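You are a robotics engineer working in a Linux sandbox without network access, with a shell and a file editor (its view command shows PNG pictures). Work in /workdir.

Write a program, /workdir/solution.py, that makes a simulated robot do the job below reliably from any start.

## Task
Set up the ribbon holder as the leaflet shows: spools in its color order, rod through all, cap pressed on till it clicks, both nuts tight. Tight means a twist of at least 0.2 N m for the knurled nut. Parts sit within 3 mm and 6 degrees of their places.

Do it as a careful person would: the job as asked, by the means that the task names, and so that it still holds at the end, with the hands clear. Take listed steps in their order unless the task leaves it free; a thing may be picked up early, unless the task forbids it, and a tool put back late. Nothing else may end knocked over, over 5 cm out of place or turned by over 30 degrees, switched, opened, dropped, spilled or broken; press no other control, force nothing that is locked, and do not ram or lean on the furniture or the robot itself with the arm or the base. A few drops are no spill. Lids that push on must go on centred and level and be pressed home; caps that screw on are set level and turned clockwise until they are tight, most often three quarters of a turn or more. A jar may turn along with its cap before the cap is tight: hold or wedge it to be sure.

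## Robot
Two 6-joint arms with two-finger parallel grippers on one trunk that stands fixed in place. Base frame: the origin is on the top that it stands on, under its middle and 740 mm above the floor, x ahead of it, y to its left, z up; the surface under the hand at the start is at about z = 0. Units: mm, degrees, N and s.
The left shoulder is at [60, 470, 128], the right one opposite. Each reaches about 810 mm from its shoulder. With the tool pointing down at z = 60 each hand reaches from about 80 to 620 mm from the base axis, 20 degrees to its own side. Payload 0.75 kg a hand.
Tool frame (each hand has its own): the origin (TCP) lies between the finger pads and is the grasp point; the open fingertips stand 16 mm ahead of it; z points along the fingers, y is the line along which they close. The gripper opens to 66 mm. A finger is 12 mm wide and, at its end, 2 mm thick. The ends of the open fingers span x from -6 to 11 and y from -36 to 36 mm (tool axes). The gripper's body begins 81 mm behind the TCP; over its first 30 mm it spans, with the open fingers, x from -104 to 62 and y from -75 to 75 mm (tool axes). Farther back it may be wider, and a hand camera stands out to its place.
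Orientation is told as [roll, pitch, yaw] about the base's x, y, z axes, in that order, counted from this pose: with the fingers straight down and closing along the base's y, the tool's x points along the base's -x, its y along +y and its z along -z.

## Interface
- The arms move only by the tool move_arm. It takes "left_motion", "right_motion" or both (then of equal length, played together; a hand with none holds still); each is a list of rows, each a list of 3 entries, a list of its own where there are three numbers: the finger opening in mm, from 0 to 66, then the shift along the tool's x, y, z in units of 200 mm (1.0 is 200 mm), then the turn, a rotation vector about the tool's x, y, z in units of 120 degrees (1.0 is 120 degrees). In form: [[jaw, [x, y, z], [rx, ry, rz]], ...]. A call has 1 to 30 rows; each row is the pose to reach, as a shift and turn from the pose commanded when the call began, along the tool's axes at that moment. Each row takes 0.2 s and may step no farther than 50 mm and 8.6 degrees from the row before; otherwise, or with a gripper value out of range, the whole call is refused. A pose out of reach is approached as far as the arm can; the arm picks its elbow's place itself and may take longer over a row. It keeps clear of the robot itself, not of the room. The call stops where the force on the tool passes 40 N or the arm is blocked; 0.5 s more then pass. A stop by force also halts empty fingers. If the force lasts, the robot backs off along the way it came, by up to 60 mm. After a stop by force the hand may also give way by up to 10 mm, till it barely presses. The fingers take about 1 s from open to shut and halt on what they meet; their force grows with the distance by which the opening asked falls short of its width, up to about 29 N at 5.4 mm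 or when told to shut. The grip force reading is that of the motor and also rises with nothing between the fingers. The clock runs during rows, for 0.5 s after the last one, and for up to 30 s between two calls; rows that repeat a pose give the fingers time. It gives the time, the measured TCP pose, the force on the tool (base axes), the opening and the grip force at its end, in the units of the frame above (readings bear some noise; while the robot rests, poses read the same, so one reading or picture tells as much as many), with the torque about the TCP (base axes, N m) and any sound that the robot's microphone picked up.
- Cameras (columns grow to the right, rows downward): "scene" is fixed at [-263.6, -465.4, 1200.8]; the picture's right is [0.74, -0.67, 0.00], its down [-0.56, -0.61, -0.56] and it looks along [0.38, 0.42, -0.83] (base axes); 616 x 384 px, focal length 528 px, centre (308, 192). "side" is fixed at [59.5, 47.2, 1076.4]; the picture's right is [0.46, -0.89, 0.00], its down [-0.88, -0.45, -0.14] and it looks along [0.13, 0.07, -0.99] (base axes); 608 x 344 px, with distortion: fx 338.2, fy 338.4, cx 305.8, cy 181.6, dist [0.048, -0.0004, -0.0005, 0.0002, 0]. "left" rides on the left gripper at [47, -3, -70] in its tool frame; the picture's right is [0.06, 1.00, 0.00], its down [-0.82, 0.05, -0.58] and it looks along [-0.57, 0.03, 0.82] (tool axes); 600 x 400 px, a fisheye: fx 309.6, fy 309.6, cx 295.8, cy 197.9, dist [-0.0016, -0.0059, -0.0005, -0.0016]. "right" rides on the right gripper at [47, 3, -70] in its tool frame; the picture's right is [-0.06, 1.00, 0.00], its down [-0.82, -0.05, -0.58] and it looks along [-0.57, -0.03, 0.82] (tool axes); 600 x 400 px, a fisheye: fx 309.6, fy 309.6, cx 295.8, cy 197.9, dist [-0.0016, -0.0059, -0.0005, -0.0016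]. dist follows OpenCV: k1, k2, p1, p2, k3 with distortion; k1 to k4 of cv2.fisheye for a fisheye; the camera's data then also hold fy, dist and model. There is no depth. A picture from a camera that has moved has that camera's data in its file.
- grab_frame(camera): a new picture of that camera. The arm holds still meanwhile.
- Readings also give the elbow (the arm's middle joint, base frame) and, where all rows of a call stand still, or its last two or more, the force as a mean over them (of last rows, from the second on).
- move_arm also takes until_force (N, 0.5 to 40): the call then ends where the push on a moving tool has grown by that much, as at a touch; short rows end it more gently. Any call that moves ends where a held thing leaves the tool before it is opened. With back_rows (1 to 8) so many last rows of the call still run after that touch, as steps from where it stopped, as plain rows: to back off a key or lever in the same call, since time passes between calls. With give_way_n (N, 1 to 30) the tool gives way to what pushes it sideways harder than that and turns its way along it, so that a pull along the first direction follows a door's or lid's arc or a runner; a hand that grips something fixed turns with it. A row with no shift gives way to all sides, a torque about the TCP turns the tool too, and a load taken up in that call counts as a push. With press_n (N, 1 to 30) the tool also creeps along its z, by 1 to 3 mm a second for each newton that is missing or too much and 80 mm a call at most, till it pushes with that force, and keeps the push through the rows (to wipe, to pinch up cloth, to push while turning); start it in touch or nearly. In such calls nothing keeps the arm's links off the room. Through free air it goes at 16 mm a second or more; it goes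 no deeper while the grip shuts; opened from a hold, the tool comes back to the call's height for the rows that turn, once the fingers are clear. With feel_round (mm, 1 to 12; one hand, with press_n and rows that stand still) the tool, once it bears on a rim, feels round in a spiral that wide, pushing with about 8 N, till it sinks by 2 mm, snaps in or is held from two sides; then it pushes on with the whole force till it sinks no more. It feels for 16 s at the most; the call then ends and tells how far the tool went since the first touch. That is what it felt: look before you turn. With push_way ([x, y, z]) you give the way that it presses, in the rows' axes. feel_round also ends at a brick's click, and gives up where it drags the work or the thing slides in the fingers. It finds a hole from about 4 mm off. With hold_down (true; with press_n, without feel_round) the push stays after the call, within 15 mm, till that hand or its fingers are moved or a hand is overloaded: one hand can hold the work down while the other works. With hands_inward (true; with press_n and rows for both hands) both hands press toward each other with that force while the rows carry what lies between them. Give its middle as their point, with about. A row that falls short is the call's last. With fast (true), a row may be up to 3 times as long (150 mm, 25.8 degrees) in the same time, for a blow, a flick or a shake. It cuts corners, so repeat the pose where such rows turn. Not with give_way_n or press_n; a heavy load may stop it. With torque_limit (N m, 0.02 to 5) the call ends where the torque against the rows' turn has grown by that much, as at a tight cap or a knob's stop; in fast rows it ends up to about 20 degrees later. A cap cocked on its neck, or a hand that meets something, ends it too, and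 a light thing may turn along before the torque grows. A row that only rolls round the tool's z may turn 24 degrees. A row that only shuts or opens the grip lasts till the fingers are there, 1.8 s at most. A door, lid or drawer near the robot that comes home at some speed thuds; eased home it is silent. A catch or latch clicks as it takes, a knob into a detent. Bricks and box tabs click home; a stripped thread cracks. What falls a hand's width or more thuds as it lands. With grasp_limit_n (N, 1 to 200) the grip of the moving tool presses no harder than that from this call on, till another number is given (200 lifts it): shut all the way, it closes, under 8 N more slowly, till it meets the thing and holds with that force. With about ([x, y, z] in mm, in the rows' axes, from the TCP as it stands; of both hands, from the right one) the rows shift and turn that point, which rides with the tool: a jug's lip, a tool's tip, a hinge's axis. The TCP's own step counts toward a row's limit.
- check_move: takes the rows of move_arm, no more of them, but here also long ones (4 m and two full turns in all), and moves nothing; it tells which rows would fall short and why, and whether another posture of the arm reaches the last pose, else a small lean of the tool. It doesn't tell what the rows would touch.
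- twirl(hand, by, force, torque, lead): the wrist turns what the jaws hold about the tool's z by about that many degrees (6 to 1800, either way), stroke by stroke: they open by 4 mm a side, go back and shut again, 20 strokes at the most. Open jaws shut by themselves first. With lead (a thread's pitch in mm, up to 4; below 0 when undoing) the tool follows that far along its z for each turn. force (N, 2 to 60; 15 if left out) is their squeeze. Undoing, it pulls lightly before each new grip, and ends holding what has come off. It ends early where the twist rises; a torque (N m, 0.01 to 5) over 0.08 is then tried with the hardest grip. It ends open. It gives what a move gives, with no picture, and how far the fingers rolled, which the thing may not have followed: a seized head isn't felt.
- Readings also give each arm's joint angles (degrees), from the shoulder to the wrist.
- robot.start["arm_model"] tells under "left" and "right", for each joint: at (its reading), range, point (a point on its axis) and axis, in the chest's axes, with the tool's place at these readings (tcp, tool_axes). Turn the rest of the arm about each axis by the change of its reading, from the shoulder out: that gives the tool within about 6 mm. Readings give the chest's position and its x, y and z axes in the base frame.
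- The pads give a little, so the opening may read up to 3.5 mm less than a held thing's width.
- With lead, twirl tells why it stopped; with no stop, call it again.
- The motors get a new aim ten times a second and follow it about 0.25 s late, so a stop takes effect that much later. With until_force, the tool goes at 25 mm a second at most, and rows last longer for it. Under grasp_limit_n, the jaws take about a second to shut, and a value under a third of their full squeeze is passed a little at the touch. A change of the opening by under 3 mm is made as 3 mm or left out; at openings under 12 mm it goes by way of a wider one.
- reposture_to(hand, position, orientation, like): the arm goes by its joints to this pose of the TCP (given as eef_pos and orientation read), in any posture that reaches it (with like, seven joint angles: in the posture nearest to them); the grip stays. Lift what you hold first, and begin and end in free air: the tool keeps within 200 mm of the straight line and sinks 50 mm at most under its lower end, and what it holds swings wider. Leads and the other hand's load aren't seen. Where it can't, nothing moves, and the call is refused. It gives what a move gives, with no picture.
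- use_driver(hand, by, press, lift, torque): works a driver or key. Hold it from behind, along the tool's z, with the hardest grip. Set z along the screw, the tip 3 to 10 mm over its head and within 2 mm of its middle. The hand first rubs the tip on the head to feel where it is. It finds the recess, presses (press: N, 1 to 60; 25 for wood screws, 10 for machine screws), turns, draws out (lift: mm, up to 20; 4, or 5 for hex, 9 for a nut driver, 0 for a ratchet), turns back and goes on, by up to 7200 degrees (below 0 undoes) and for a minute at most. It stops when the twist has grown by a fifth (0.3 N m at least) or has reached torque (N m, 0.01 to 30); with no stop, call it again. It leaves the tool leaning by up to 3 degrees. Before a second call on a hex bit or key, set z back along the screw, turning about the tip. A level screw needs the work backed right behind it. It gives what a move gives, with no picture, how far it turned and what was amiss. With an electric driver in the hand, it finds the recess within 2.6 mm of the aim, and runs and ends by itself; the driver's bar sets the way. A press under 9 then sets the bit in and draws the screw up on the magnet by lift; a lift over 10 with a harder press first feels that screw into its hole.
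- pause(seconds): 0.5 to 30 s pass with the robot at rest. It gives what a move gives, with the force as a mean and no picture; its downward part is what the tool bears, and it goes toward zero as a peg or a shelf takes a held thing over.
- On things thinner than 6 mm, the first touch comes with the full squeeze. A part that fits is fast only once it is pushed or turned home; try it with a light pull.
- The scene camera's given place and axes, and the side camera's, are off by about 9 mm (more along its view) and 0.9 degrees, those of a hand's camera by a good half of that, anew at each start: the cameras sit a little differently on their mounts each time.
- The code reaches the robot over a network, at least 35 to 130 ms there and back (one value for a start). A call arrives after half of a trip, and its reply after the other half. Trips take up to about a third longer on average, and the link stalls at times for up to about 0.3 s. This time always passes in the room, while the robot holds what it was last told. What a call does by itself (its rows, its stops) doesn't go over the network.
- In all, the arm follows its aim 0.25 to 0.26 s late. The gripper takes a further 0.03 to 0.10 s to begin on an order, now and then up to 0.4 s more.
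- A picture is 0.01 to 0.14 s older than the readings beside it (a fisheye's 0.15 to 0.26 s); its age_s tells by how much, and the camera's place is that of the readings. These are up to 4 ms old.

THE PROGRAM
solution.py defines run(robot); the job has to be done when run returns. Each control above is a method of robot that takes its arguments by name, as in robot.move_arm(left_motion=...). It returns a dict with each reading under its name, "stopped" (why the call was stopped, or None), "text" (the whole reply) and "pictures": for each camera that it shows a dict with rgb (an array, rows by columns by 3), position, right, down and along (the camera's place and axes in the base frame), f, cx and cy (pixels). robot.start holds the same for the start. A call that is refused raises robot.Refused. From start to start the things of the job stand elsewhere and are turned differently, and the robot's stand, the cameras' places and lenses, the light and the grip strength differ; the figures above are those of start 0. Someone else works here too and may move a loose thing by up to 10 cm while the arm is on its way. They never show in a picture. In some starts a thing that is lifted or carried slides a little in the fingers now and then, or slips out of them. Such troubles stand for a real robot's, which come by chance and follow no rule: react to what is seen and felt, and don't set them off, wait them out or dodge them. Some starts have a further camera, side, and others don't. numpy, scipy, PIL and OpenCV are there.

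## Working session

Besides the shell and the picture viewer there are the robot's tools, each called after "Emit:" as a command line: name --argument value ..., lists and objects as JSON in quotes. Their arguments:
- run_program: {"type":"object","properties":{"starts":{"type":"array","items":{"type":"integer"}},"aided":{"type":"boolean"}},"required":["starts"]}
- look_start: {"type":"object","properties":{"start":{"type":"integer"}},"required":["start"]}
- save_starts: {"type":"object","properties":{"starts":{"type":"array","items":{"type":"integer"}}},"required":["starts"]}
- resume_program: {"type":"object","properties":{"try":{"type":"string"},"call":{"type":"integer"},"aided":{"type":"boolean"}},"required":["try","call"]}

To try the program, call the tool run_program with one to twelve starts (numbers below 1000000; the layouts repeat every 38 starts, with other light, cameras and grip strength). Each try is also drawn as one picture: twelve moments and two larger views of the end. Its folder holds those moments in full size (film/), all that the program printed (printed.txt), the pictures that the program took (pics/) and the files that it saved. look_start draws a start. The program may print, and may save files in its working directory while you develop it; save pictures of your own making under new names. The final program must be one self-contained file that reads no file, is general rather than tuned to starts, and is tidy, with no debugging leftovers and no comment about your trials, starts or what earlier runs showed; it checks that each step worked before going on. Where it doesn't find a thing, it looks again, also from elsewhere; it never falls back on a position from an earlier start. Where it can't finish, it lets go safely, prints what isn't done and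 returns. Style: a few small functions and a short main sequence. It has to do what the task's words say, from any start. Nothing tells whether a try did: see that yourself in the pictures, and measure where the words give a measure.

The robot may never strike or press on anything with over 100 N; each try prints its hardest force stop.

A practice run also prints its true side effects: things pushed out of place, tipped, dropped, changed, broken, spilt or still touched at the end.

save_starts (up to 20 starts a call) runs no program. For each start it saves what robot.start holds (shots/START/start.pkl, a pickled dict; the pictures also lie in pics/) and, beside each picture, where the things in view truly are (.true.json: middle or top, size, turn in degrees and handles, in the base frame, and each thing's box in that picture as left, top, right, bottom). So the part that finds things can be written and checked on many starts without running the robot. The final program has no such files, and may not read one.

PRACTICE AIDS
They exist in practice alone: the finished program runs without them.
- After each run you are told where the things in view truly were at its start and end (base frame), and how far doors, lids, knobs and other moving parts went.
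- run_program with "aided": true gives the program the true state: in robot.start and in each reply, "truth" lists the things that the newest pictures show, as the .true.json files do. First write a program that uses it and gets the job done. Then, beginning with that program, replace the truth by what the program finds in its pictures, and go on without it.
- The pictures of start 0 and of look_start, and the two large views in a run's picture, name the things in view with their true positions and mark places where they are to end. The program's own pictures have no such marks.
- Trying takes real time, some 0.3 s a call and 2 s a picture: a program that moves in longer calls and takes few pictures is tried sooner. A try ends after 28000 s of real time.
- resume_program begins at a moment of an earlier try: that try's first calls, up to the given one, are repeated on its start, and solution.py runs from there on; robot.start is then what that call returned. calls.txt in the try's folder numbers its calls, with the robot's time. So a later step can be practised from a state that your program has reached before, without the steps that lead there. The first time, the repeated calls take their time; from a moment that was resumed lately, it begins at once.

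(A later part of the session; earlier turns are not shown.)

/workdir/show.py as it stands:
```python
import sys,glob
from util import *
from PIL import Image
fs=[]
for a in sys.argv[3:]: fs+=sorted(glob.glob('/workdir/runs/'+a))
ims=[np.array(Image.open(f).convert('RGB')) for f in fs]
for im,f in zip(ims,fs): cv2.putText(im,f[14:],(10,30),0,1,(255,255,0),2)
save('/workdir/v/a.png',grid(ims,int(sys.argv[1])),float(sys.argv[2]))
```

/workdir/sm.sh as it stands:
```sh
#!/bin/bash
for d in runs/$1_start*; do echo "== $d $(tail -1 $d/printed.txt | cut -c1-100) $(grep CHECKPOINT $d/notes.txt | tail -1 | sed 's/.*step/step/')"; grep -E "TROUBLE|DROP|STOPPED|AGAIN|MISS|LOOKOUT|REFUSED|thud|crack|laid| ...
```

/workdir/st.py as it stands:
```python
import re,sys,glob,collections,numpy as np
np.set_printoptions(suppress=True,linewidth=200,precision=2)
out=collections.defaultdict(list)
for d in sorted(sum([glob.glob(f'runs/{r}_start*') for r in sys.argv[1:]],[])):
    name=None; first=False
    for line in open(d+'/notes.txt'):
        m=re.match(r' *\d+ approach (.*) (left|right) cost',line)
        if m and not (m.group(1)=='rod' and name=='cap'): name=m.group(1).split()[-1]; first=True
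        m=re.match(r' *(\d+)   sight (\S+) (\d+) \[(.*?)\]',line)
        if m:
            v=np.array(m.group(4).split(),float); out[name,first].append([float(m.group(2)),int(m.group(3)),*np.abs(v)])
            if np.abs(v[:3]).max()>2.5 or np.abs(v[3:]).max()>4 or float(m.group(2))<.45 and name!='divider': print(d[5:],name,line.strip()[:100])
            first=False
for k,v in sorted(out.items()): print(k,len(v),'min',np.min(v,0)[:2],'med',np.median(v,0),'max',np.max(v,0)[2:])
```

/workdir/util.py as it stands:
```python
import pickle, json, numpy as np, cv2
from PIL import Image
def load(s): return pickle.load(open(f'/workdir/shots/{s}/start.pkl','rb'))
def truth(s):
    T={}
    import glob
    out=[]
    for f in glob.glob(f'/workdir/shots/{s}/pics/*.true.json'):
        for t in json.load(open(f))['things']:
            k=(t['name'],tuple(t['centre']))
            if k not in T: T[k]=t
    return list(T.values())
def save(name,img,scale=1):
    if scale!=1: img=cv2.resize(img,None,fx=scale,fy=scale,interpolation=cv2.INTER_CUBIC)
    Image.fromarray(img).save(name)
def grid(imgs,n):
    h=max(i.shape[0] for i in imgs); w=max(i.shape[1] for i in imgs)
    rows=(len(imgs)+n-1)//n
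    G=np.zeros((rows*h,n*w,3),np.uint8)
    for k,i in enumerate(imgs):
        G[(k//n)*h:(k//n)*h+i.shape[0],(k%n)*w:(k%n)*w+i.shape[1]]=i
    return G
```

Emit:
run_program --starts '[1,5,7,8,9,10,19,27]' --aided true

```text
start 1: the program ran to its end; ended at 1391 s after 894 calls; force stops 0; side effects: none; picture: runs/035_start1/film.png
truly, at the start (base frame, mm): spool divider middle [246.0, 406.0, 27.0], turned -68.0 degrees; spool divider middle [259.0, 375.0, 27.0], turned -68.0 degrees; spool divider middle [272.0, 343.0, 27.0], turned -68.0 degrees; spool divider middle [285.0, 312.0, 27.0], turned -68.0 degrees; small ribbon spool middle [170.0, -148.0, 33.0], turned 169.0 degrees; small ribbon spool middle [201.0, 14.0, 33.0], turned 169.0 degrees; small ribbon spool middle [160.0, -202.0, 33.0], turned 169.0 degrees; small ribbon spool middle [191.0, -40.0, 33.0], turned 169.0 degrees; small ribbon spool middle [180.0, -94.0, 33.0], turned 169.0 degrees; spool rod middle [352.0, -133.0, 22.0], turned -171.0 degrees; guide bar middle [434.0, 89.0, 6.0], turned 85.0 degrees; rod cap middle [364.0, 335.0, 11.0], turned -137.0 degrees; knurled nut middle [126.0, 225.0, 7.0], turned -128.0 degrees; knurled nut middle [211.0, 119.0, 7.0], turned -97.0 degrees; globe collar middle [418.0, -495.0, 8.0], turned -90.0 degrees; globe middle [268.0, -490.0, 45.0], turned -90.0 degrees
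truly, at the end (base frame, mm): spool divider middle [348.0, 167.0, 34.0], turned -90.0 degrees; spool divider middle [349.0, 129.0, 34.0], turned -90.0 degrees; spool divider middle [348.0, 91.0, 34.0], turned -90.0 degrees; spool divider middle [348.0, 53.0, 34.0], turned -90.0 degrees; small ribbon spool middle [350.0, 186.0, 40.0], turned 0.0 degrees; small ribbon spool middle [349.0, 148.0, 40.0], turned -180.0 degrees; small ribbon spool middle [350.0, 110.0, 40.0], turned 0.0 degrees; small ribbon spool middle [350.0, 72.0, 40.0], turned 180.0 degrees; small ribbon spool middle [346.0, 35.0, 40.0], turned 0.0 degrees; spool rod middle [348.0, 105.0, 39.0], turned 180.0 degrees; guide bar middle [271.0, 110.0, 25.0], turned 90.0 degrees; rod cap middle [348.0, 223.0, 39.0], turned 1.0 degrees; knurled nut middle [270.0, 192.0, 37.0], turned -164.0 degrees; knurled nut middle [270.0, 28.0, 37.0], turned -123.0 degrees; divider block middle [264.0, 363.0, 8.0], turned -68.0 degrees; globe middle [268.0, -490.0, 45.0], turned -90.0 degrees
DONE

start 5: the program ran to its end; ended at 1758 s after 1102 calls; force stops 0; side effects: none; picture: runs/035_start5/film.png
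truly, at the start (base frame, mm): spool divider middle [155.0, 331.0, 27.0], turned -104.0 degrees; spool divider middle [147.0, 298.0, 27.0], turned -104.0 degrees; spool divider middle [139.0, 265.0, 27.0], turned -104.0 degrees; spool divider middle [131.0, 232.0, 27.0], turned -104.0 degrees; small ribbon spool middle [320.0, -299.0, 33.0], turned -178.0 degrees; small ribbon spool middle [315.0, -134.0, 33.0], turned -178.0 degrees; small ribbon spool middle [322.0, -354.0, 33.0], turned -178.0 degrees; small ribbon spool middle [317.0, -189.0, 33.0], turned -178.0 degrees; small ribbon spool middle [318.0, -244.0, 33.0], turned -178.0 degrees; spool rod middle [461.0, -127.0, 22.0], turned -174.0 degrees; guide bar middle [423.0, 141.0, 6.0], turned -81.0 degrees; rod cap middle [409.0, 308.0, 11.0], turned -135.0 degrees; knurled nut middle [512.0, 366.0, 7.0], turned -92.0 degrees; knurled nut middle [409.0, 442.0, 7.0], turned 74.0 degrees; rod rest middle [462.0, -129.0, 12.0], turned -84.0 degrees; spool cradle middle [317.0, -244.0, 7.0], turned -88.0 degrees
truly, at the end (base frame, mm): spool divider middle [348.0, 167.0, 34.0], turned -90.0 degrees; spool divider middle [348.0, 129.0, 34.0], turned -90.0 degrees; spool divider middle [348.0, 91.0, 34.0], turned -90.0 degrees; spool divider middle [348.0, 53.0, 34.0], turned -90.0 degrees; small ribbon spool middle [347.0, 186.0, 40.0], turned 180.0 degrees; small ribbon spool middle [346.0, 148.0, 40.0], turned 180.0 degrees; small ribbon spool middle [348.0, 110.0, 40.0], turned 180.0 degrees; small ribbon spool middle [348.0, 72.0, 40.0], turned -180.0 degrees; small ribbon spool middle [346.0, 35.0, 40.0], turned 0.0 degrees; spool rod middle [348.0, 105.0, 39.0], turned 180.0 degrees; guide bar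 middle [270.0, 109.0, 25.0], turned -90.0 degrees; rod cap middle [348.0, 223.0, 39.0], turned 0.0 degrees; knurled nut middle [270.0, 28.0, 37.0], turned 155.0 degrees; knurled nut middle [270.0, 192.0, 37.0], turned -79.0 degrees; spool cradle middle [318.0, -244.0, 7.0], turned -88.0 degrees; globe middle [268.0, -490.0, 45.0], turned -90.0 degrees
DONE

start 7: the program ran to its end; ended at 1442 s after 1000 calls; force stops 0; side effects: none; picture: runs/035_start7/film.png
truly, at the start (base frame, mm): spool divider middle [177.0, 286.0, 27.0], turned -84.0 degrees; spool divider middle [180.0, 253.0, 27.0], turned -84.0 degrees; spool divider middle [184.0, 219.0, 27.0], turned -84.0 degrees; spool divider middle [187.0, 185.0, 27.0], turned -84.0 degrees; small ribbon spool middle [263.0, -266.0, 33.0], turned -169.0 degrees; small ribbon spool middle [232.0, -104.0, 33.0], turned -169.0 degrees; small ribbon spool middle [273.0, -320.0, 33.0], turned -169.0 degrees; small ribbon spool middle [242.0, -158.0, 33.0], turned -169.0 degrees; small ribbon spool middle [252.0, -212.0, 33.0], turned -169.0 degrees; spool rod middle [370.0, -149.0, 22.0], turned 172.0 degrees; guide bar middle [447.0, 149.0, 6.0], turned -87.0 degrees; rod cap middle [377.0, 344.0, 11.0], turned 160.0 degrees; knurled nut middle [406.0, 410.0, 7.0], turned -141.0 degrees; knurled nut middle [360.0, 470.0, 7.0], turned 110.0 degrees; rod rest middle [370.0, -151.0, 12.0], turned -98.0 degrees; spool cradle middle [251.0, -212.0, 7.0], turned -79.0 degrees
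truly, at the end (base frame, mm): spool divider middle [348.0, 167.0, 34.0], turned -90.0 degrees; spool divider middle [348.0, 129.0, 34.0], turned -90.0 degrees; spool divider middle [348.0, 91.0, 34.0], turned -90.0 degrees; spool divider middle [348.0, 53.0, 34.0], turned -90.0 degrees; small ribbon spool middle [349.0, 186.0, 40.0], turned -180.0 degrees; small ribbon spool middle [350.0, 147.0, 40.0], turned -180.0 degrees; small ribbon spool middle [350.0, 109.0, 40.0], turned -180.0 degrees; small ribbon spool middle [348.0, 72.0, 40.0], turned -180.0 degrees; small ribbon spool middle [349.0, 34.0, 40.0], turned 180.0 degrees; spool rod middle [347.0, 106.0, 39.0], turned 180.0 degrees; guide bar middle [270.0, 110.0, 25.0], turned -90.0 degrees; rod cap middle [348.0, 224.0, 39.0], turned 170.0 degrees; knurled nut middle [270.0, 28.0, 37.0], turned 149.0 degrees; knurled nut middle [270.0, 192.0, 37.0], turned 1.0 degrees; spool cradle middle [252.0, -212.0, 7.0], turned -79.0 degrees; globe middle [268.0, -490.0, 45.0], turned -90.0 degrees
DONE

start 8: the program ran to its end; ended at 1441 s after 947 calls; force stops 0; side effects: none; picture: runs/035_start8/film.png
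truly, at the start (base frame, mm): spool divider middle [85.0, 280.0, 27.0], turned -64.0 degrees; spool divider middle [100.0, 250.0, 27.0], turned -64.0 degrees; spool divider middle [115.0, 219.0, 27.0], turned -64.0 degrees; spool divider middle [130.0, 188.0, 27.0], turned -64.0 degrees; small ribbon spool middle [165.0, -172.0, 33.0], turned 172.0 degrees; small ribbon spool middle [187.0, -9.0, 33.0], turned 172.0 degrees; small ribbon spool middle [158.0, -227.0, 33.0], turned 172.0 degrees; small ribbon spool middle [179.0, -63.0, 33.0], turned 172.0 degrees; small ribbon spool middle [172.0, -118.0, 33.0], turned 172.0 degrees; spool rod middle [408.0, -235.0, 22.0], turned -166.0 degrees; guide bar middle [429.0, 186.0, 6.0], turned 86.0 degrees; rod cap middle [357.0, 310.0, 11.0], turned 176.0 degrees; knurled nut middle [241.0, 383.0, 7.0], turned -50.0 degrees; knurled nut middle [512.0, 314.0, 7.0], turned -44.0 degrees; globe collar middle [418.0, -495.0, 8.0], turned -90.0 degrees; globe middle [268.0, -490.0, 45.0], turned -90.0 degrees
truly, at the end (base frame, mm): spool divider middle [349.0, 167.0, 34.0], turned 90.0 degrees; spool divider middle [347.0, 129.0, 34.0], turned 90.0 degrees; spool divider middle [347.0, 91.0, 34.0], turned 90.0 degrees; spool divider middle [348.0, 53.0, 34.0], turned 90.0 degrees; small ribbon spool middle [347.0, 186.0, 40.0], turned 180.0 degrees; small ribbon spool middle [350.0, 147.0, 40.0], turned 180.0 degrees; small ribbon spool middle [346.0, 109.0, 40.0], turned -180.0 degrees; small ribbon spool middle [347.0, 74.0, 40.0], turned 180.0 degrees; small ribbon spool middle [347.0, 36.0, 40.0], turned 0.0 degrees; spool rod middle [348.0, 105.0, 39.0], turned 180.0 degrees; guide bar middle [270.0, 110.0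, 25.0], turned 90.0 degrees; rod cap middle [348.0, 224.0, 39.0], turned 0.0 degrees; knurled nut middle [270.0, 192.0, 37.0], turned -170.0 degrees; knurled nut middle [270.0, 28.0, 37.0], turned -41.0 degrees; rod rest middle [408.0, -237.0, 12.0], turned -76.0 degrees; globe middle [268.0, -490.0, 45.0], turned -90.0 degrees
DONE

start 9: the program ran to its end; ended at 1529 s after 983 calls; force stops 1, the hardest at 40 N; side effects: none; picture: runs/035_start9/film.png
truly, at the start (base frame, mm): spool divider middle [235.0, 346.0, 27.0], turned -104.0 degrees; spool divider middle [227.0, 313.0, 27.0], turned -104.0 degrees; spool divider middle [219.0, 280.0, 27.0], turned -104.0 degrees; spool divider middle [211.0, 247.0, 27.0], turned -104.0 degrees; small ribbon spool middle [313.0, -300.0, 33.0], turned 173.0 degrees; small ribbon spool middle [332.0, -137.0, 33.0], turned 173.0 degrees; small ribbon spool middle [307.0, -355.0, 33.0], turned 173.0 degrees; small ribbon spool middle [325.0, -191.0, 33.0], turned 173.0 degrees; small ribbon spool middle [319.0, -246.0, 33.0], turned 173.0 degrees; spool rod middle [414.0, -109.0, 22.0], turned 177.0 degrees; guide bar middle [197.0, 60.0, 6.0], turned 125.0 degrees; rod cap middle [427.0, 322.0, 11.0], turned -173.0 degrees; knurled nut middle [224.0, 191.0, 7.0], turned 170.0 degrees; knurled nut middle [434.0, 240.0, 7.0], turned 125.0 degrees; rod rest middle [415.0, -111.0, 12.0], turned -93.0 degrees; divider block middle [223.0, 297.0, 8.0], turned -104.0 degrees
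truly, at the end (base frame, mm): spool divider middle [348.0, 167.0, 34.0], turned -90.0 degrees; spool divider middle [348.0, 129.0, 34.0], turned -90.0 degrees; spool divider middle [348.0, 91.0, 34.0], turned -90.0 degrees; spool divider middle [349.0, 53.0, 34.0], turned -90.0 degrees; small ribbon spool middle [349.0, 185.0, 40.0], turned -180.0 degrees; small ribbon spool middle [349.0, 148.0, 40.0], turned 180.0 degrees; small ribbon spool middle [348.0, 110.0, 40.0], turned -180.0 degrees; small ribbon spool middle [349.0, 72.0, 40.0], turned -180.0 degrees; small ribbon spool middle [349.0, 34.0, 40.0], turned 0.0 degrees; spool rod middle [347.0, 106.0, 39.0], turned 180.0 degrees; guide bar middle [270.0, 110.0, 25.0], turned 90.0 degrees; rod cap middle [348.0, 224.0, 39.0], turned 22.0 degrees; knurled nut middle [270.0, 192.0, 37.0], turned 135.0 degrees; knurled nut middle [270.0, 28.0, 37.0], turned 82.0 degrees; spool cradle middle [319.0, -246.0, 7.0], turned -97.0 degrees; divider block middle [223.0, 300.0, 8.0], turned -105.0 degrees
DONE

start 10: the program ran to its end; ended at 1963 s after 1334 calls; force stops 0; side effects: none; picture: runs/035_start10/film.png
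truly, at the start (base frame, mm): spool divider middle [246.0, 385.0, 27.0], turned -56.0 degrees; spool divider middle [265.0, 357.0, 27.0], turned -56.0 degrees; spool divider middle [284.0, 329.0, 27.0], turned -56.0 degrees; spool divider middle [303.0, 300.0, 27.0], turned -56.0 degrees; small ribbon spool middle [349.0, -272.0, 33.0], turned 179.0 degrees; small ribbon spool middle [353.0, -107.0, 33.0], turned 179.0 degrees; small ribbon spool middle [348.0, -327.0, 33.0], turned 179.0 degrees; small ribbon spool middle [352.0, -162.0, 33.0], turned 179.0 degrees; small ribbon spool middle [351.0, -217.0, 33.0], turned 179.0 degrees; spool rod middle [454.0, -190.0, 22.0], turned 178.0 degrees; guide bar middle [423.0, 43.0, 6.0], turned -85.0 degrees; rod cap middle [472.0, 247.0, 11.0], turned -152.0 degrees; knurled nut middle [231.0, 102.0, 7.0], turned -173.0 degrees; knurled nut middle [215.0, -21.0, 7.0], turned -145.0 degrees; spool cradle middle [349.0, -217.0, 7.0], turned -91.0 degrees; rod rest middle [455.0, -192.0, 12.0], turned -92.0 degrees
truly, at the end (base frame, mm): spool divider middle [348.0, 167.0, 34.0], turned -90.0 degrees; spool divider middle [347.0, 129.0, 34.0], turned -90.0 degrees; spool divider middle [347.0, 91.0, 34.0], turned -90.0 degrees; spool divider middle [348.0, 53.0, 34.0], turned -90.0 degrees; small ribbon spool middle [349.0, 186.0, 40.0], turned -180.0 degrees; small ribbon spool middle [349.0, 148.0, 40.0], turned -180.0 degrees; small ribbon spool middle [350.0, 109.0, 40.0], turned -180.0 degrees; small ribbon spool middle [349.0, 72.0, 40.0], turned -180.0 degrees; small ribbon spool middle [350.0, 34.0, 40.0], turned -180.0 degrees; spool rod middle [347.0, 106.0, 39.0], turned 0.0 degrees; guide bar middle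 [271.0, 110.0, 25.0], turned -90.0 degrees; rod cap middle [347.0, 224.0, 39.0], turned 2.0 degrees; knurled nut middle [270.0, 192.0, 37.0], turned 114.0 degrees; knurled nut middle [270.0, 28.0, 37.0], turned -156.0 degrees; divider block middle [271.0, 344.0, 8.0], turned -57.0 degrees; spool cradle middle [350.0, -217.0, 7.0], turned -91.0 degrees
DONE

start 19: the program ran to its end; ended at 1638 s after 1005 calls; force stops 0; side effects: none; picture: runs/035_start19/film.png
truly, at the start (base frame, mm): spool divider middle [105.0, 330.0, 27.0], turned -65.0 degrees; spool divider middle [119.0, 299.0, 27.0], turned -65.0 degrees; spool divider middle [133.0, 268.0, 27.0], turned -65.0 degrees; spool divider middle [147.0, 237.0, 27.0], turned -65.0 degrees; small ribbon spool middle [332.0, -274.0, 33.0], turned -154.0 degrees; small ribbon spool middle [259.0, -126.0, 33.0], turned -154.0 degrees; small ribbon spool middle [356.0, -323.0, 33.0], turned -154.0 degrees; small ribbon spool middle [283.0, -175.0, 33.0], turned -154.0 degrees; small ribbon spool middle [308.0, -225.0, 33.0], turned -154.0 degrees; spool rod middle [443.0, -76.0, 22.0], turned 173.0 degrees; guide bar middle [388.0, 233.0, 6.0], turned 7.0 degrees; rod cap middle [466.0, 296.0, 11.0], turned 174.0 degrees; knurled nut middle [223.0, 184.0, 7.0], turned -174.0 degrees; knurled nut middle [202.0, 7.0, 7.0], turned -54.0 degrees; rod rest middle [444.0, -78.0, 12.0], turned -97.0 degrees; spool cradle middle [306.0, -225.0, 7.0], turned -64.0 degrees
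truly, at the end (base frame, mm): spool divider middle [348.0, 167.0, 34.0], turned 90.0 degrees; spool divider middle [348.0, 129.0, 34.0], turned 90.0 degrees; spool divider middle [348.0, 91.0, 34.0], turned 90.0 degrees; spool divider middle [348.0, 53.0, 34.0], turned 90.0 degrees; small ribbon spool middle [346.0, 185.0, 40.0], turned 0.0 degrees; small ribbon spool middle [349.0, 150.0, 40.0], turned 0.0 degrees; small ribbon spool middle [349.0, 110.0, 40.0], turned 180.0 degrees; small ribbon spool middle [346.0, 71.0, 40.0], turned 0.0 degrees; small ribbon spool middle [347.0, 34.0, 40.0], turned 0.0 degrees; spool rod middle [348.0, 106.0, 39.0], turned -180.0 degrees; guide bar middle [496.0, 189.0, 6.0], turned -92.0 degrees; rod cap middle [347.0, 224.0, 39.0], turned -180.0 degrees; knurled nut middle [223.0, 184.0, 7.0], turned -174.0 degrees; knurled nut middle [202.0, 7.0, 7.0], turned -54.0 degrees; globe middle [268.0, -490.0, 45.0], turned -90.0 degrees; spool cradle middle [307.0, -225.0, 7.0], turned -64.0 degrees
FAILED Trouble('no hand can get at the guide bar')

start 27: the program ran to its end; ended at 1534 s after 1084 calls; force stops 0; side effects: none; picture: runs/035_start27/film.png
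truly, at the start (base frame, mm): spool divider middle [163.0, 378.0, 27.0], turned -54.0 degrees; spool divider middle [183.0, 350.0, 27.0], turned -54.0 degrees; spool divider middle [203.0, 323.0, 27.0], turned -54.0 degrees; spool divider middle [223.0, 295.0, 27.0], turned -54.0 degrees; small ribbon spool middle [176.0, -222.0, 33.0], turned 153.0 degrees; small ribbon spool middle [252.0, -76.0, 33.0], turned 153.0 degrees; small ribbon spool middle [150.0, -271.0, 33.0], turned 153.0 degrees; small ribbon spool middle [226.0, -125.0, 33.0], turned 153.0 degrees; small ribbon spool middle [201.0, -173.0, 33.0], turned 153.0 degrees; spool rod middle [368.0, -172.0, 22.0], turned 171.0 degrees; guide bar middle [436.0, 179.0, 6.0], turned -101.0 degrees; rod cap middle [294.0, 323.0, 11.0], turned -166.0 degrees; knurled nut middle [318.0, 271.0, 7.0], turned -144.0 degrees; knurled nut middle [339.0, 365.0, 7.0], turned 170.0 degrees; globe collar middle [418.0, -495.0, 8.0], turned -90.0 degrees; globe middle [268.0, -490.0, 45.0], turned -90.0 degrees
truly, at the end (base frame, mm): spool divider middle [348.0, 167.0, 34.0], turned -90.0 degrees; spool divider middle [348.0, 129.0, 34.0], turned -90.0 degrees; spool divider middle [348.0, 91.0, 34.0], turned -90.0 degrees; spool divider middle [348.0, 53.0, 34.0], turned -90.0 degrees; small ribbon spool middle [350.0, 187.0, 40.0], turned -180.0 degrees; small ribbon spool middle [346.0, 147.0, 40.0], turned 0.0 degrees; small ribbon spool middle [350.0, 109.0, 40.0], turned -180.0 degrees; small ribbon spool middle [348.0, 72.0, 40.0], turned 180.0 degrees; small ribbon spool middle [350.0, 33.0, 40.0], turned 180.0 degrees; spool rod middle [347.0, 106.0, 39.0], turned -180.0 degrees; guide bar middle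 [271.0, 110.0, 25.0], turned -90.0 degrees; rod cap middle [347.0, 224.0, 39.0], turned 2.0 degrees; knurled nut middle [270.0, 28.0, 37.0], turned 154.0 degrees; knurled nut middle [270.0, 192.0, 37.0], turned 34.0 degrees; divider block middle [210.0, 313.0, 8.0], turned -55.0 degrees; globe middle [268.0, -490.0, 45.0], turned -90.0 degrees
DONE
```

```bash
cd /workdir && ./sm.sh 035 170 16
```

```text
== runs/035_start1 DONE step': 14} real 1539 clock 1385.0
 253   laid [-0.2  0.5  0.8  0.2 -0.   0.1] [-2.1 -3.8  6.7]
 317 AGAIN
 356   laid [-1.1  0.5  0.7  0.1  0.2  0.3] [ 0.7 -0.9  7.5]
== runs/035_start10 DONE step': 14} real 2190 clock 1957.9
 238   laid [-0.3 -0.2  0.7  0.3 -0.2 -0.2] [ 1.5  1.7 12.2]
 288   laid [ 0.  -1.1  0.6 -0.4  0.1  0.2] [-0.2 -1.1  8.8]
 338   laid [ 0.8 -0.5  0.7 -0.1 -0.1 -0.1] [ 0.2  2.3 11. ]
 388   laid [-0.  -0.3  0.7  0.1  0.   0. ] [ 1.1  2.6 13.1]
 438   laid [-0.7 -0.1  0.7  0.2 -0.1  0. ] [ 0.1  2.8 10.7]
 590 TROUBLE the cap is not in its seat
 653 TROUBLE no hand can get at the cap
 713 TROUBLE no hand can get at the cap
 773 TROUBLE no hand can get at the cap
 833 TROUBLE no hand can get at the cap
== runs/035_start19 FAILED Trouble('no hand can get at the guide bar') step': 11} real 1153 clock 1053.2
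 251   laid [0.4 0.9 0.4 0.3 0.1 0. ] [ 0.4  1.5 13.1]
 302   laid [-0.6  0.5  0.5  0.3  0.2  0.1] [ 0.2  2.6 13.5]
 356   laid [-0.8  0.5  0.6 -0.1  0.1 -0.1] [ 1.4  2.1 10.7]
 406   laid [-0.7  1.1  0.5  0.3  0.2  0. ] [-0.4  1.3  8.7]
 610 STOPPED left stopped in row 6 (left hand): the held thing left the tool; the commanded pose is now the measured one
 610 DROP guide bar 0.0 17.0 [  59.2  103.2   89.9  -10.7 -179.6   -0.1]
 610 TROUBLE the guide bar slipped out of the fingers
 686 STOPPED left stopped in row 6 (left hand): the held thing left the tool; the commanded pose is now the measured one
 686 DROP guide bar 0.0 17.0 [  58.   121.   119.5    3.3 -179.7   -0.5]
 686 TROUBLE the guide bar slipped out of the fingers
 762 STOPPED left stopped in row 11 (left hand): the held thing left the tool; the commanded pose is now the measured one
 762 DROP guide bar 0.0 17.0 [ 15.7  72.1  91.1  48.5 172.9   0.5]
 762 TROUBLE the guide bar slipped out of the fingers
 825 TROUBLE no hand can get at the guide bar
 885 TROUBLE no hand can get at the guide bar
 945 TROUBLE no hand can get at the guide bar
== runs/035_start27 DONE step': 14} real 1705 clock 1528.2
 251   laid [-0.   0.3  1.1 -0.  -0.   0.1] [ 0.8  3.  13. ]
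 335   laid [ 0.4  0.2  0.9 -0.  -0.2 -0. ] [ 0.6  1.5 10.9]
 385   laid [ 1.   0.4  1.2  0.1 -0.1 -0.1] [0.5 3.7 9.6]
 435   laid [ 0.1  0.3  1.1  0.2 -0.1 -0.1] [ 0.4  1.6 10. ]
== runs/035_start5 DONE step': 14} real 1859 clock 1752.3
 261   laid [ 0.4 -0.3  1.3 -0.2  0.  -0.3] [ 0.3  0.5 11.5]
 311   laid [ 0.5 -0.5  0.7 -0.2  0.1 -0.2] [ 0.4 -1.1  8.2]
 361   laid [-0.9  0.2  0.8  0.  -0.2 -0.1] [-0.1  2.7  8.5]
 411   laid [-1.   0.3  0.7  0.1  0.1 -0. ] [-0.4  2.9 11.6]
 446 AGAIN
 697 TROUBLE the nut is not where it was
== runs/035_start7 DONE step': 14} real 1579 clock 1436.7
 240   laid [ 0.6  0.3  0.8  0.1 -0.   0.1] [ 0.1  2.  10.1]
 290   laid [ 1.1 -0.6  0.9 -0.1 -0.1  0. ] [ 0.7  2.6 10.7]
 340   laid [ 0.3  1.   0.8 -0.  -0.   0.1] [ 0.   2.3 13. ]
 390   laid [ 0.3  0.6  0.8  0.1 -0.   0.2] [1.1 1.1 9.8]
 440   laid [ 0.6  0.5  0.7  0.3 -0.2 -0.1] [ 0.5  3.  10.4]
== runs/035_start8 DONE step': 14} real 1563 clock 1434.9
 226   laid [ 0.1  0.1  0.4  0.1 -0.1 -0.1] [ 0.6  2.  10.3]
 304   laid [-0.4  0.3  0.3 -0.1 -0.1  0.2] [ 0.4  1.9 10.2]
 365 AGAIN
 478 TROUBLE the cap is not where it was
== runs/035_start9 DONE step': 14} real 1622 clock 1521.3
 239   laid [-0.6  0.8  0.5 -0.1 -0.   0.2] [-0.2  3.2 11.7]
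 292   laid [-0.1  0.5  0.3  0.  -0.   0.1] [ 0.3  4.2 13.3]
 342   laid [-0.3  0.3  0.5  0.2 -0.2  0. ] [0.1 1.2 8.1]
 394   laid [ 0.5 -0.1  0.6 -0.  -0.  -0.1] [ 2.7  1.8 10.6]
 460 AGAIN
 806 STOPPED left stopped in row 5 (left hand): the force on the tool passed its limit at 40 N (the readings are from after the stop); the commanded pose is now the measu
```

```bash
cd /workdir && awk '$1>=598 && $1<=830' runs/035_start19/notes.txt | grep -v "^  \|^Trace\|find nut" | cut -c1-200 | head -60
```

```text
 600 approach guide bar left cost 14 [  84.2  128.6   18.3   11.7 -179.4   -0. ]
 604   seen 0.9 [-0.3  0.7  0.1] [ 0.  -0.  -0.1]
 605   run up 1 [ 0.  -0.9 -0.6]
 607   closed 17.0 [-0.9 -0.1 -1.3  0.  -0.2 -0.1] [-3.3  2.1  0.7] 21.1
 610   TEXT move_arm stopped in row 6 (left hand): the held thing left the tool; the commanded pose is now the measured one
 610 STOPPED left stopped in row 6 (left hand): the held thing left the tool; the commanded pose is now the measured one
 610 DROP guide bar 0.0 17.0 [  59.2  103.2   89.9  -10.7 -179.6   -0.1]
 610 TROUBLE the guide bar slipped out of the fingers
 673 find guide bar [(0.74, [48, 125, 5, 98])]
 676 approach guide bar left cost 8 [  67.7  127.9   18.    12.3 -179.4   -0. ]
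 680   seen 0.93 [-0.4  0.7  0.5] [ 0. -0. -0.]
 681   run up 1 [ 0.3  0.7 -0.3]
 683   closed 17.0 [-0.5 -0.5 -0.4  0.2 -0.1  0. ] [-1.7  0.4 -0.1] 21.6
 686   TEXT move_arm stopped in row 6 (left hand): the held thing left the tool; the commanded pose is now the measured one
 686 STOPPED left stopped in row 6 (left hand): the held thing left the tool; the commanded pose is now the measured one
 686 DROP guide bar 0.0 17.0 [  58.   121.   119.5    3.3 -179.7   -0.5]
 686 TROUBLE the guide bar slipped out of the fingers
 749 find guide bar [(0.7, [61, 132, 4, 99])]
 752 approach guide bar left cost 9 [ 80.3 135.4  17.3 -14.6 179.4  -0.1]
 756   seen 0.92 [-0.9  0.4  0.9] [ 0.  -0.1  0.1]
 757   run up 1 [-0.8 -0.  -0.3]
 759   closed 17.0 [-0.2 -0.5 -0.7  0.  -0.1  0.1] [-2.1  1.5  0. ] 21.9
 762   TEXT move_arm stopped in row 11 (left hand): the held thing left the tool; the commanded pose is now the measured one
 762 STOPPED left stopped in row 11 (left hand): the held thing left the tool; the commanded pose is now the measured one
 762 DROP guide bar 0.0 17.0 [ 15.7  72.1  91.1  48.5 172.9   0.5]
 762 TROUBLE the guide bar slipped out of the fingers
 825 find guide bar [(0.96, [148, 79, 4, 178])]
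 825 TROUBLE no hand can get at the guide bar
```

```bash
cd /workdir && awk '$1>=545 && $1<=960' runs/035_start10/notes.txt | grep -v "^  \|^Trace\|find nut\|find guide\|refused\|TRUTH" | cut -c1-200 | head -70; awk '$1>=790 && $1<=830' runs/035_start9/notes.txt | cut -c1-200
```

```text
 546   holder 0.85 90 [ 0.3  0.   0.4 -0.1 -0.  -0.1]
 546   sight 0.89 47 [ 0.5  0.1 -0.1 -0.1 -0.2 -0. ] 
 548   run up 2 [ 0.4  0.  -0.5]
 549   cap on [ 0.7  9.9  0.9  0.  -0.4 -0.3] [-5.3  3.7  0.9]
 552   cap 8 [ 0.9  3.6  0.7  0.2 -0.3 -0.2] [2.6 7.2 1.4] other [   1.  -112.2   49.1] [  3.9 -12.6  -0.6]
 554   cap 12 [ 1.   3.5  0.6  0.1 -0.3 -0.1] [-0.9 11.6 -1.2] other [   0.9 -112.2   49.2] [ -0.9 -21.8  -2.1]
 556   cap 16 [ 0.4  3.1  0.6  0.3 -0.2  0.1] [ 0.4 14.9 -2.1] other [   0.8 -111.9   49.3] [  2.4 -20.7  -0.9]
 557   TEXT move_arm heard: snap
 558   cap 20 [-0.1  2.4  0.6  0.4 -0.3 -0.1] [ 2.  18.9 -0.1] other [   0.3 -111.1   49.5] [  1.7 -26.3  -2.4]
 560   cap 24 [-0.4  2.2  0.4  0.4 -0.4 -0.1] [-0.5 24.1 -0.9] other [   0.2 -111.    49.4] [ -0.1 -30.7  -1. ]
 562   cap 28 [-1.1  1.2  0.6  0.4 -0.2  0.1] [ 0.8 26.8 -0.8] other [   0.3 -111.1   49.5] [  1.9 -30.6  -0.3]
 564   cap 32 [-0.9  1.2  0.7  0.5 -0.2  0. ] [-0.3 31.8 -1.9] other [   0.1 -111.1   49.5] [  2.3 -30.8  -0.3]
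 566   cap 36 [-1.   1.1  0.8  0.6 -0.3  0.2] [ 2.1 34.2  1.1] other [   0.1 -111.1   49.5] [  1.5 -31.1  -1.2]
 569   TEXT move_arm heard: pop
 571   holder 0.86 73 [ 0.  -0.3  0.1 -0.1  0.  -0. ]
 571   sight 0.87 45 [ 0.4 -0.  -0.4  0.  -0.3  0. ] 
 572   run up 1 [ 0.1 -0.1 -0. ]
 573   cap on [ 0.6  9.   0.7 -0.1 -0.2 -0.1] [-6.9  4.2  0.7]
 576   cap 8 [ 1.1  2.7  0.2  0.2 -0.2 -0. ] [ 1.3  8.2 -0.8] other [  -0.3 -110.6   49.7] [ -1.8 -16.1  -5.2]
 578   cap 12 [ 0.9  2.6  0.2  0.1 -0.3 -0.2] [-0.3 10.8 -0.8] other [  -0.5 -110.7   49.7] [  2.6 -17.8  -0.7]
 580   TEXT move_arm heard: snap
 580   cap 16 [ 0.3  1.8  0.5  0.1 -0.3 -0.3] [ 0.1 12.5 -0.1] other [  -0.4 -110.8   49.7] [  1.9 -23.6   0.1]
 582   TEXT move_arm heard: pop
 590   holder 0.77 305 [ 0.2 -0.1 -0.1 -0.1  0.1 -0. ]
 590   check cap 0.0 0 [-0. -0.  0.] [ 0.  0. -0.]
 590 TROUBLE the cap is not in its seat
 653 find cap [(0.21, [0, 122, 10, 87])]
 653 TROUBLE no hand can get at the cap
 713 find cap [(0.19, [-1, 122, 10, -89])]
 713 TROUBLE no hand can get at the cap
 773 find cap [(0.15, [-1, 123, 10, -79])]
 773 TROUBLE no hand can get at the cap
 833 find cap [(0.21, [0, 122, 10, 87])]
 833 TROUBLE no hand can get at the cap
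 893 find cap [(0.48, [0, 121, 10, -1])]
 896 approach cap left cost 75 [ -0.2 123.9  18.5 114.1 112.9 -25.3]
 900   seen 0.23 [0.3 0.8 0.7] [-0.   0.   3.1]
 901   run up 1 [-0.3  0.7 -0. ]
 903   closed 21.4 [-1.2  1.8 -0.1 -0.5 -0.3  0.2] [-2.7  0.9 -0.1] 33.0
 907 approach rod right cost 63 [  -0.  -112.8   46.6 -113.4  113.4   25.1]
 911   holder 0.75 285 [ 1.   0.1  0.4  0.   0.1 -0.1]
 912   run up 1 [ 0.2 -0.2  0.4]
 914   closed 20.4 [ 0.8  0.1  1.2  0.2  0.1 -0.1] [ 0.4  1.1 -0.7] 32.7
 916   holder 0.86 82 [-0.1 -0.5  0.  -0.1 -0.  -0. ]
 916   sight 0.61 30 [-1.7  0.2  3.2 -0.1  5.5  0. ] 
 919   run up 3 [ 2.2 -0.6  1.2]
 920   cap on [ 0.8  9.5  1.  -0.  -0.3 -0.2] [-5.   2.8  0.6]
 923   cap 8 [ 0.7  2.   1.  -0.  -0.5 -0.6] [ 0.2  4.8 -6.5] other [   0.7 -112.5   48.9] [  3.5 -11.1   0.7]
 925   cap 12 [ 0.4  1.6  0.9  0.  -0.5 -0.6] [-1.1 10.7 -6. ] other [   0.3 -111.8   49.2] [ -2.7 -21.2  -2.5]
 927   cap 16 [ 0.3  1.2  1.   0.  -0.4 -0.6] [ 0.3 13.7 -3.5] other [   0.2 -111.7   49.4] [  2.7 -19.5   0.1]
 929   cap 20 [ 0.1  0.7  1.   0.1 -0.6 -0.7] [-0.5 18.7 -4.7] other [   0.1 -111.3   49.6] [ -2.4 -28.8  -3.1]
 931   cap 24 [-0.3  0.4  0.8  0.2 -0.2 -0.3] [-0.5 21.9 -5.7] other [  -0.1 -111.    50. ] [ -0.2 -31.1  -0.1]
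 933   TEXT move_arm heard: snap
 933   cap 28 [-0.5  0.2  0.6  0.3 -0.2 -0.4] [-0.5 27.1 -5.8] other [  -0.1 -110.9   50.1] [  0.3 -30.7  -1. ]
 943   holder 0.8 295 [ 0.  -0.3 -0.2 -0.1  0.1  0. ]
 943   check cap 0.88 86 [-0.5  1.5 -0.3] [-0.7 -0.1  2. ]
 943 CHECKPOINT {'order': ['red', 'orange', 'yellow', 'green', 'blue'], 'step': 11} real 1727 clock 1468.1
 946 approach guide bar left cost 13 [ 76.4 -66.4  18.3 121.2 133.1   0.1]
 950   seen 0.98 [-1.6 -0.4 -0.7] [-0.  -0.  -0.1]
 951   run up 1 [0.3 0.2 0.7]
 953   closed 16.8 [ 0.2 -0.2  0.7 -0.2 -0.  -0.1] [-2.2  3.2  0.2] 33.4
 958   holder 0.61 55 [ 0.3 -0.1  0.5 -0.  -0.  -0.1]
 958   sight 1.0 140 [ 0.   0.1 -0.1  0.  -0.  -0. ] 
 959   run up 1 [ 0.8  0.1 -0.2]
 960   going 14 [ 0.6 -0.5 14.7 -0.4 -0.  -0.3] [ 0.9 -1.7  3.6]
 793   seen 0.59 [0.1 1.2 0.3] [-0.  -0.  -7.4]
 794   run up 1 [ 0.9  1.2 -0.2]
 796   closed 25.9 [ 0.9 -1.4 -0.3 -0.1  0.   0.1] [ 1.1 -1.7  0.7] 22.1
 801   holder 0.85 265 [-0.4 -0.   0.2 -0.1  0.1  0. ]
 801   sight 0.74 60 [-0.7  0.3 -1.  -0.1  3.7  0.1] 
 805   run up 4 [ 0.7  0.4 -1.1]
 806   TEXT move_arm stopped in row 5 (left hand): the force on the tool passed its limit at 40 N (the readings are from after the stop); the commanded pose is now the measured one
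 806 STOPPED left stopped in row 5 (left hand): the force on the tool passed its limit at 40 N (the readings are from after the stop); the commanded pose is now the measured one
 806   going -1.5 [-0.1  0.7  0.2  0.2  0.2 -0.3] [ 2.5 -1.3  3. ]
 809   run up 1 [-0.2 -0.  -0.8]
 811   nut 0.69 76 [-0.8  0.1  5.8]
 817   run up 1 [ 0.2 -0.  -0.2]
 819   nut 0.73 80 [-0.9  0.2  4.8]
 827   run up 3 [-0.4  0.1 -0.6]
 829   nut 0.74 81 [-0.8  0.2  3.8]
```

```bash
cd /workdir && python st.py 035 | cut -c1-170; grep -E " sight| closed" runs/035_start19/notes.txt | cut -c1-100 | head -70; python show.py 3 0.42 '035_start19/k0604*jpg' '035_start19/k0680*jpg' '035_start19/k0756*jpg' '035_start19/k0825_survey*[3-8].jpg'; ls runs/035_start19/k0825*jpg
```

```text
035_start10 cap 916   sight 0.61 30 [-1.7  0.2  3.2 -0.1  5.5  0. ]
035_start19 spool 320   sight 0.73 204 [-0.2  0.2  2.8 -0.   0.3  0. ]
035_start27 spool 301   sight 0.78 218 [ 0.3  0.  -2.9 -0.   0.4 -0.1]
('bar', False) 7 min [ 0.97 96.  ] med [  0.98 111.     0.5    0.     0.2    0.     0.1    0.1 ] max [0.7 0.  0.3 0.1 0.3 0.1]
('bar', True) 7 min [  1. 113.] med [  1.  123.    0.4   0.2   0.4   0.1   0.2   0.1] max [0.9 0.5 0.8 0.2 2.8 0.2]
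('cap', False) 4 min [ 0.79 40.  ] med [ 0.83 44.5   0.35  0.    0.3   0.05  0.6   0.15] max [0.5 0.  0.4 0.1 1.2 0.2]
('cap', True) 9 min [ 0.61 30.  ] med [ 0.8 40.   0.3  0.1  0.4  0.1  0.4  0.1] max [1.7 0.4 3.2 0.4 5.5 0.4]
('divider', False) 42 min [ 0.51 13.  ] med [ 0.92 29.    0.2   0.1   0.4   0.1   0.6   0.1 ] max [0.8 0.6 2.2 3.4 2.7 0.7]
('divider', True) 32 min [ 0.54 12.  ] med [ 1.   16.    0.35  0.2   0.3   0.    0.7   0.2 ] max [1.9 0.5 2.1 1.5 2.5 0.8]
('nut', True) 14 min [ 0.62 48.  ] med [ 0.66 54.    0.7   0.2   0.55  0.1   2.1   0.1 ] max [2.  0.6 1.  0.5 3.7 0.1]
('rod', False) 8 min [  0.76 342.  ] med [  0.84 405.5    0.1    0.1    0.3    0.     0.1    0.  ] max [0.3 0.2 1.1 0.2 0.3 0.2]
('rod', True) 8 min [  0.79 342.  ] med [  0.86 379.     0.45   0.3    0.6    0.2    0.6    0.2 ] max [0.7 0.9 1.7 0.4 0.7 0.8]
('spool', False) 53 min [ 0.58 77.  ] med [ 0.7 95.   0.3  0.   0.3  0.   0.4  0. ] max [1.3 0.6 1.2 0.1 1.6 0.3]
('spool', True) 70 min [  0.71 188.  ] med [  0.81 219.     0.2    0.2    0.4    0.     0.1    0.1 ] max [1.  0.5 2.9 0.1 0.9 0.5]
 123   closed 2.4 [-0.  -0.2  0.4  0.2  0.   0.2] [-1.4  1.9 -0.3] 22.5
 129   sight 1.0 15 [ 0.6  0.1 -0.1 -0.1  0.8  0.3] 
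 139   sight 0.81 192 [-0.3  0.1 -1.9 -0.2  1.5 -0.5] watched
 146   sight 0.8 143 [ 0.2 -0.1 -0.6  0.2 -1.1  0.1] watched
 153   sight 0.76 91 [ 0.2 -0.1  0.4 -0.   0.9 -0.4] watched
 168   closed 2.4 [ 0.6  0.3  0.2 -0.1 -0.1 -0. ] [-0.6  1.3 -0.6] 22.4
 173   sight 1.0 15 [ 0.2  0.2 -0.1 -0.   0.1  0.3] 
 178   sight 1.0 13 [-0.3  0.1 -0.1  0.1  0.1  0.1] 
 191   closed 2.4 [-0.7 -0.1  1.  -0.1  0.1 -0. ] [-2.1  0.7 -0.2] 21.5
 197   sight 1.0 31 [ 1.2  0.2 -1.1 -0.   0.6  0.1] 
 202   sight 1.0 15 [-0.5  0.  -0.  -0.1 -2.5  0.2] 
 215   closed 2.4 [-0.5  0.1 -0.3 -0.3  0.  -0.2] [-0.8  1.7  0.3] 22.0
 221   sight 1.0 19 [ 0.   0.2 -0.2  0.   0.6  0.1] 
 226   sight 0.51 25 [ 0.8 -0.6 -0.5 -0.5  1.2  0.1] 
 243   closed 55.0 [-0.6  0.4  0.6  0.2 -0.   0.1] [ 0.9  0.9 -0.1] 21.8
 249   sight 0.76 206 [ 0.  -0.3 -0.4  0.  -0.2 -0. ] 
 264   closed 54.7 [-0.8 -1.6 -1.2  0.3 -0.1  0. ] [ 1.9 -7.7  2. ] 22.0
 269   sight 0.84 226 [ 0.3  0.3 -0.1 -0.1  0.2 -0.1] 
 280   sight 0.69 87 [ 0.2  0.  -0.2 -0.   0.8 -0. ] 
 295   closed 55.0 [0.2 0.1 1.  0.1 0.  0.1] [-2.  -1.7  0.8] 22.0
 300   sight 0.71 194 [ 0.5 -0.3 -0.6  0.   0.2  0. ] 
 315   closed 54.7 [ 0.5 -0.7 -0.6 -0.1 -0.2  0. ] [ 0.2 -5.3  0.6] 22.0
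 320   sight 0.73 204 [-0.2  0.2  2.8 -0.   0.3  0. ] 
 330   sight 0.58 100 [-0.9  0.   0.8  0.  -1.   0.1] 
 349   closed 54.7 [-1.  -0.2 -1.   0.   0.   0.2] [-0.8 -1.5  0.2] 21.6
 354   sight 0.72 192 [ 0.3 -0.4 -0.6  0.   0.   0.1] 
 369   closed 54.5 [-0.6  1.2 -0.8 -0.1  0.  -0. ] [-0.1  0.4  0.2] 21.9
 374   sight 0.81 219 [ 1.   0.1 -0.1 -0.   0.2 -0. ] 
 384   sight 0.78 109 [ 0.1  0.  -0.1 -0.   0.4  0. ] 
 399   closed 54.7 [ 0.7  0.1 -0.1  0.1 -0.1  0. ] [0.8 1.1 0.4] 21.7
 404   sight 0.76 207 [ 0.1 -0.2 -0.6  0.  -0.2 -0. ] 
 419   closed 54.7 [ 0.1 -0.5 -0.3  0.2  0.1 -0.2] [ 0.1 -2.4  0.2] 22.1
 424   sight 0.76 210 [ 0.2  0.3 -0.4 -0.  -0.1 -0. ] 
 434   sight 0.65 100 [ 0.2  0.  -0.2  0.   0.3  0. ] 
 449   closed 54.7 [ 0.5 -1.1 -0.5 -0.  -0.2 -0.2] [4.5 3.2 0.2] 22.4
 455   sight 0.78 210 [-0.4 -0.2 -0.7  0.  -0.2 -0.1] 
 467   sight 0.71 390 [ 0.   0.  -0.  -0.  -0.1  0. ] watched
 476   sight 0.72 400 [-0. -0. -0. -0.  0.  0.] watched
 484   sight 0.72 398 [ 0.   0.  -0.  -0.   0.1  0. ] watched
 497   sight 0.59 147 [ 1.3  0.1 -0.9 -0.   1.5  0. ] watched
 514   closed 20.6 [ 2.   2.   0.2 -0.4  0.4  0.2] [ 0.8  0.7 -0.1] 21.9
 524   sight 0.87 402 [-0.5 -0.3  0.4 -0.1  0.7 -0.8] watched
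 529   sight 0.86 427 [-0.  -0.1 -0.1 -0.2 -0.2  0.1] watched
 565   closed 21.6 [-0.2  0.6 -0.8 -0.2 -0.1 -0.1] [-2.9 -0.8 -1.3] 22.0
 576   closed 20.6 [1.6 0.3 1.5 0.  0.5 0.1] [3.7 5.  0.1] 22.4
 578   sight 0.67 33 [ 0.3  0.1 -0.2 -0.1 -1.1 -0.1] 
 607   closed 17.0 [-0.9 -0.1 -1.3  0.  -0.2 -0.1] [-3.3  2.1  0.7] 21.1
 683   closed 17.0 [-0.5 -0.5 -0.4  0.2 -0.1  0. ] [-1.7  0.4 -0.1] 21.6
 759   closed 17.0 [-0.2 -0.5 -0.7  0.  -0.1  0.1] [-2.1  1.5  0. ] 21.9
runs/035_start19/k0825_survey111.jpg
runs/035_start19/k0825_survey112.jpg
runs/035_start19/k0825_survey113.jpg
runs/035_start19/k0825_survey114.jpg
runs/035_start19/k0825_survey115.jpg
runs/035_start19/k0825_survey116.jpg
runs/035_start19/k0825_survey117.jpg
runs/035_start19/k0825_survey118.jpg
runs/035_start19/k0825_survey119.jpg
runs/035_start19/k0825_survey120.jpg
runs/035_start19/k0825_survey121.jpg
runs/035_start19/k0825_survey122.jpg
runs/035_start19/k0825_survey123.jpg
runs/035_start19/k0825_survey124.jpg
```

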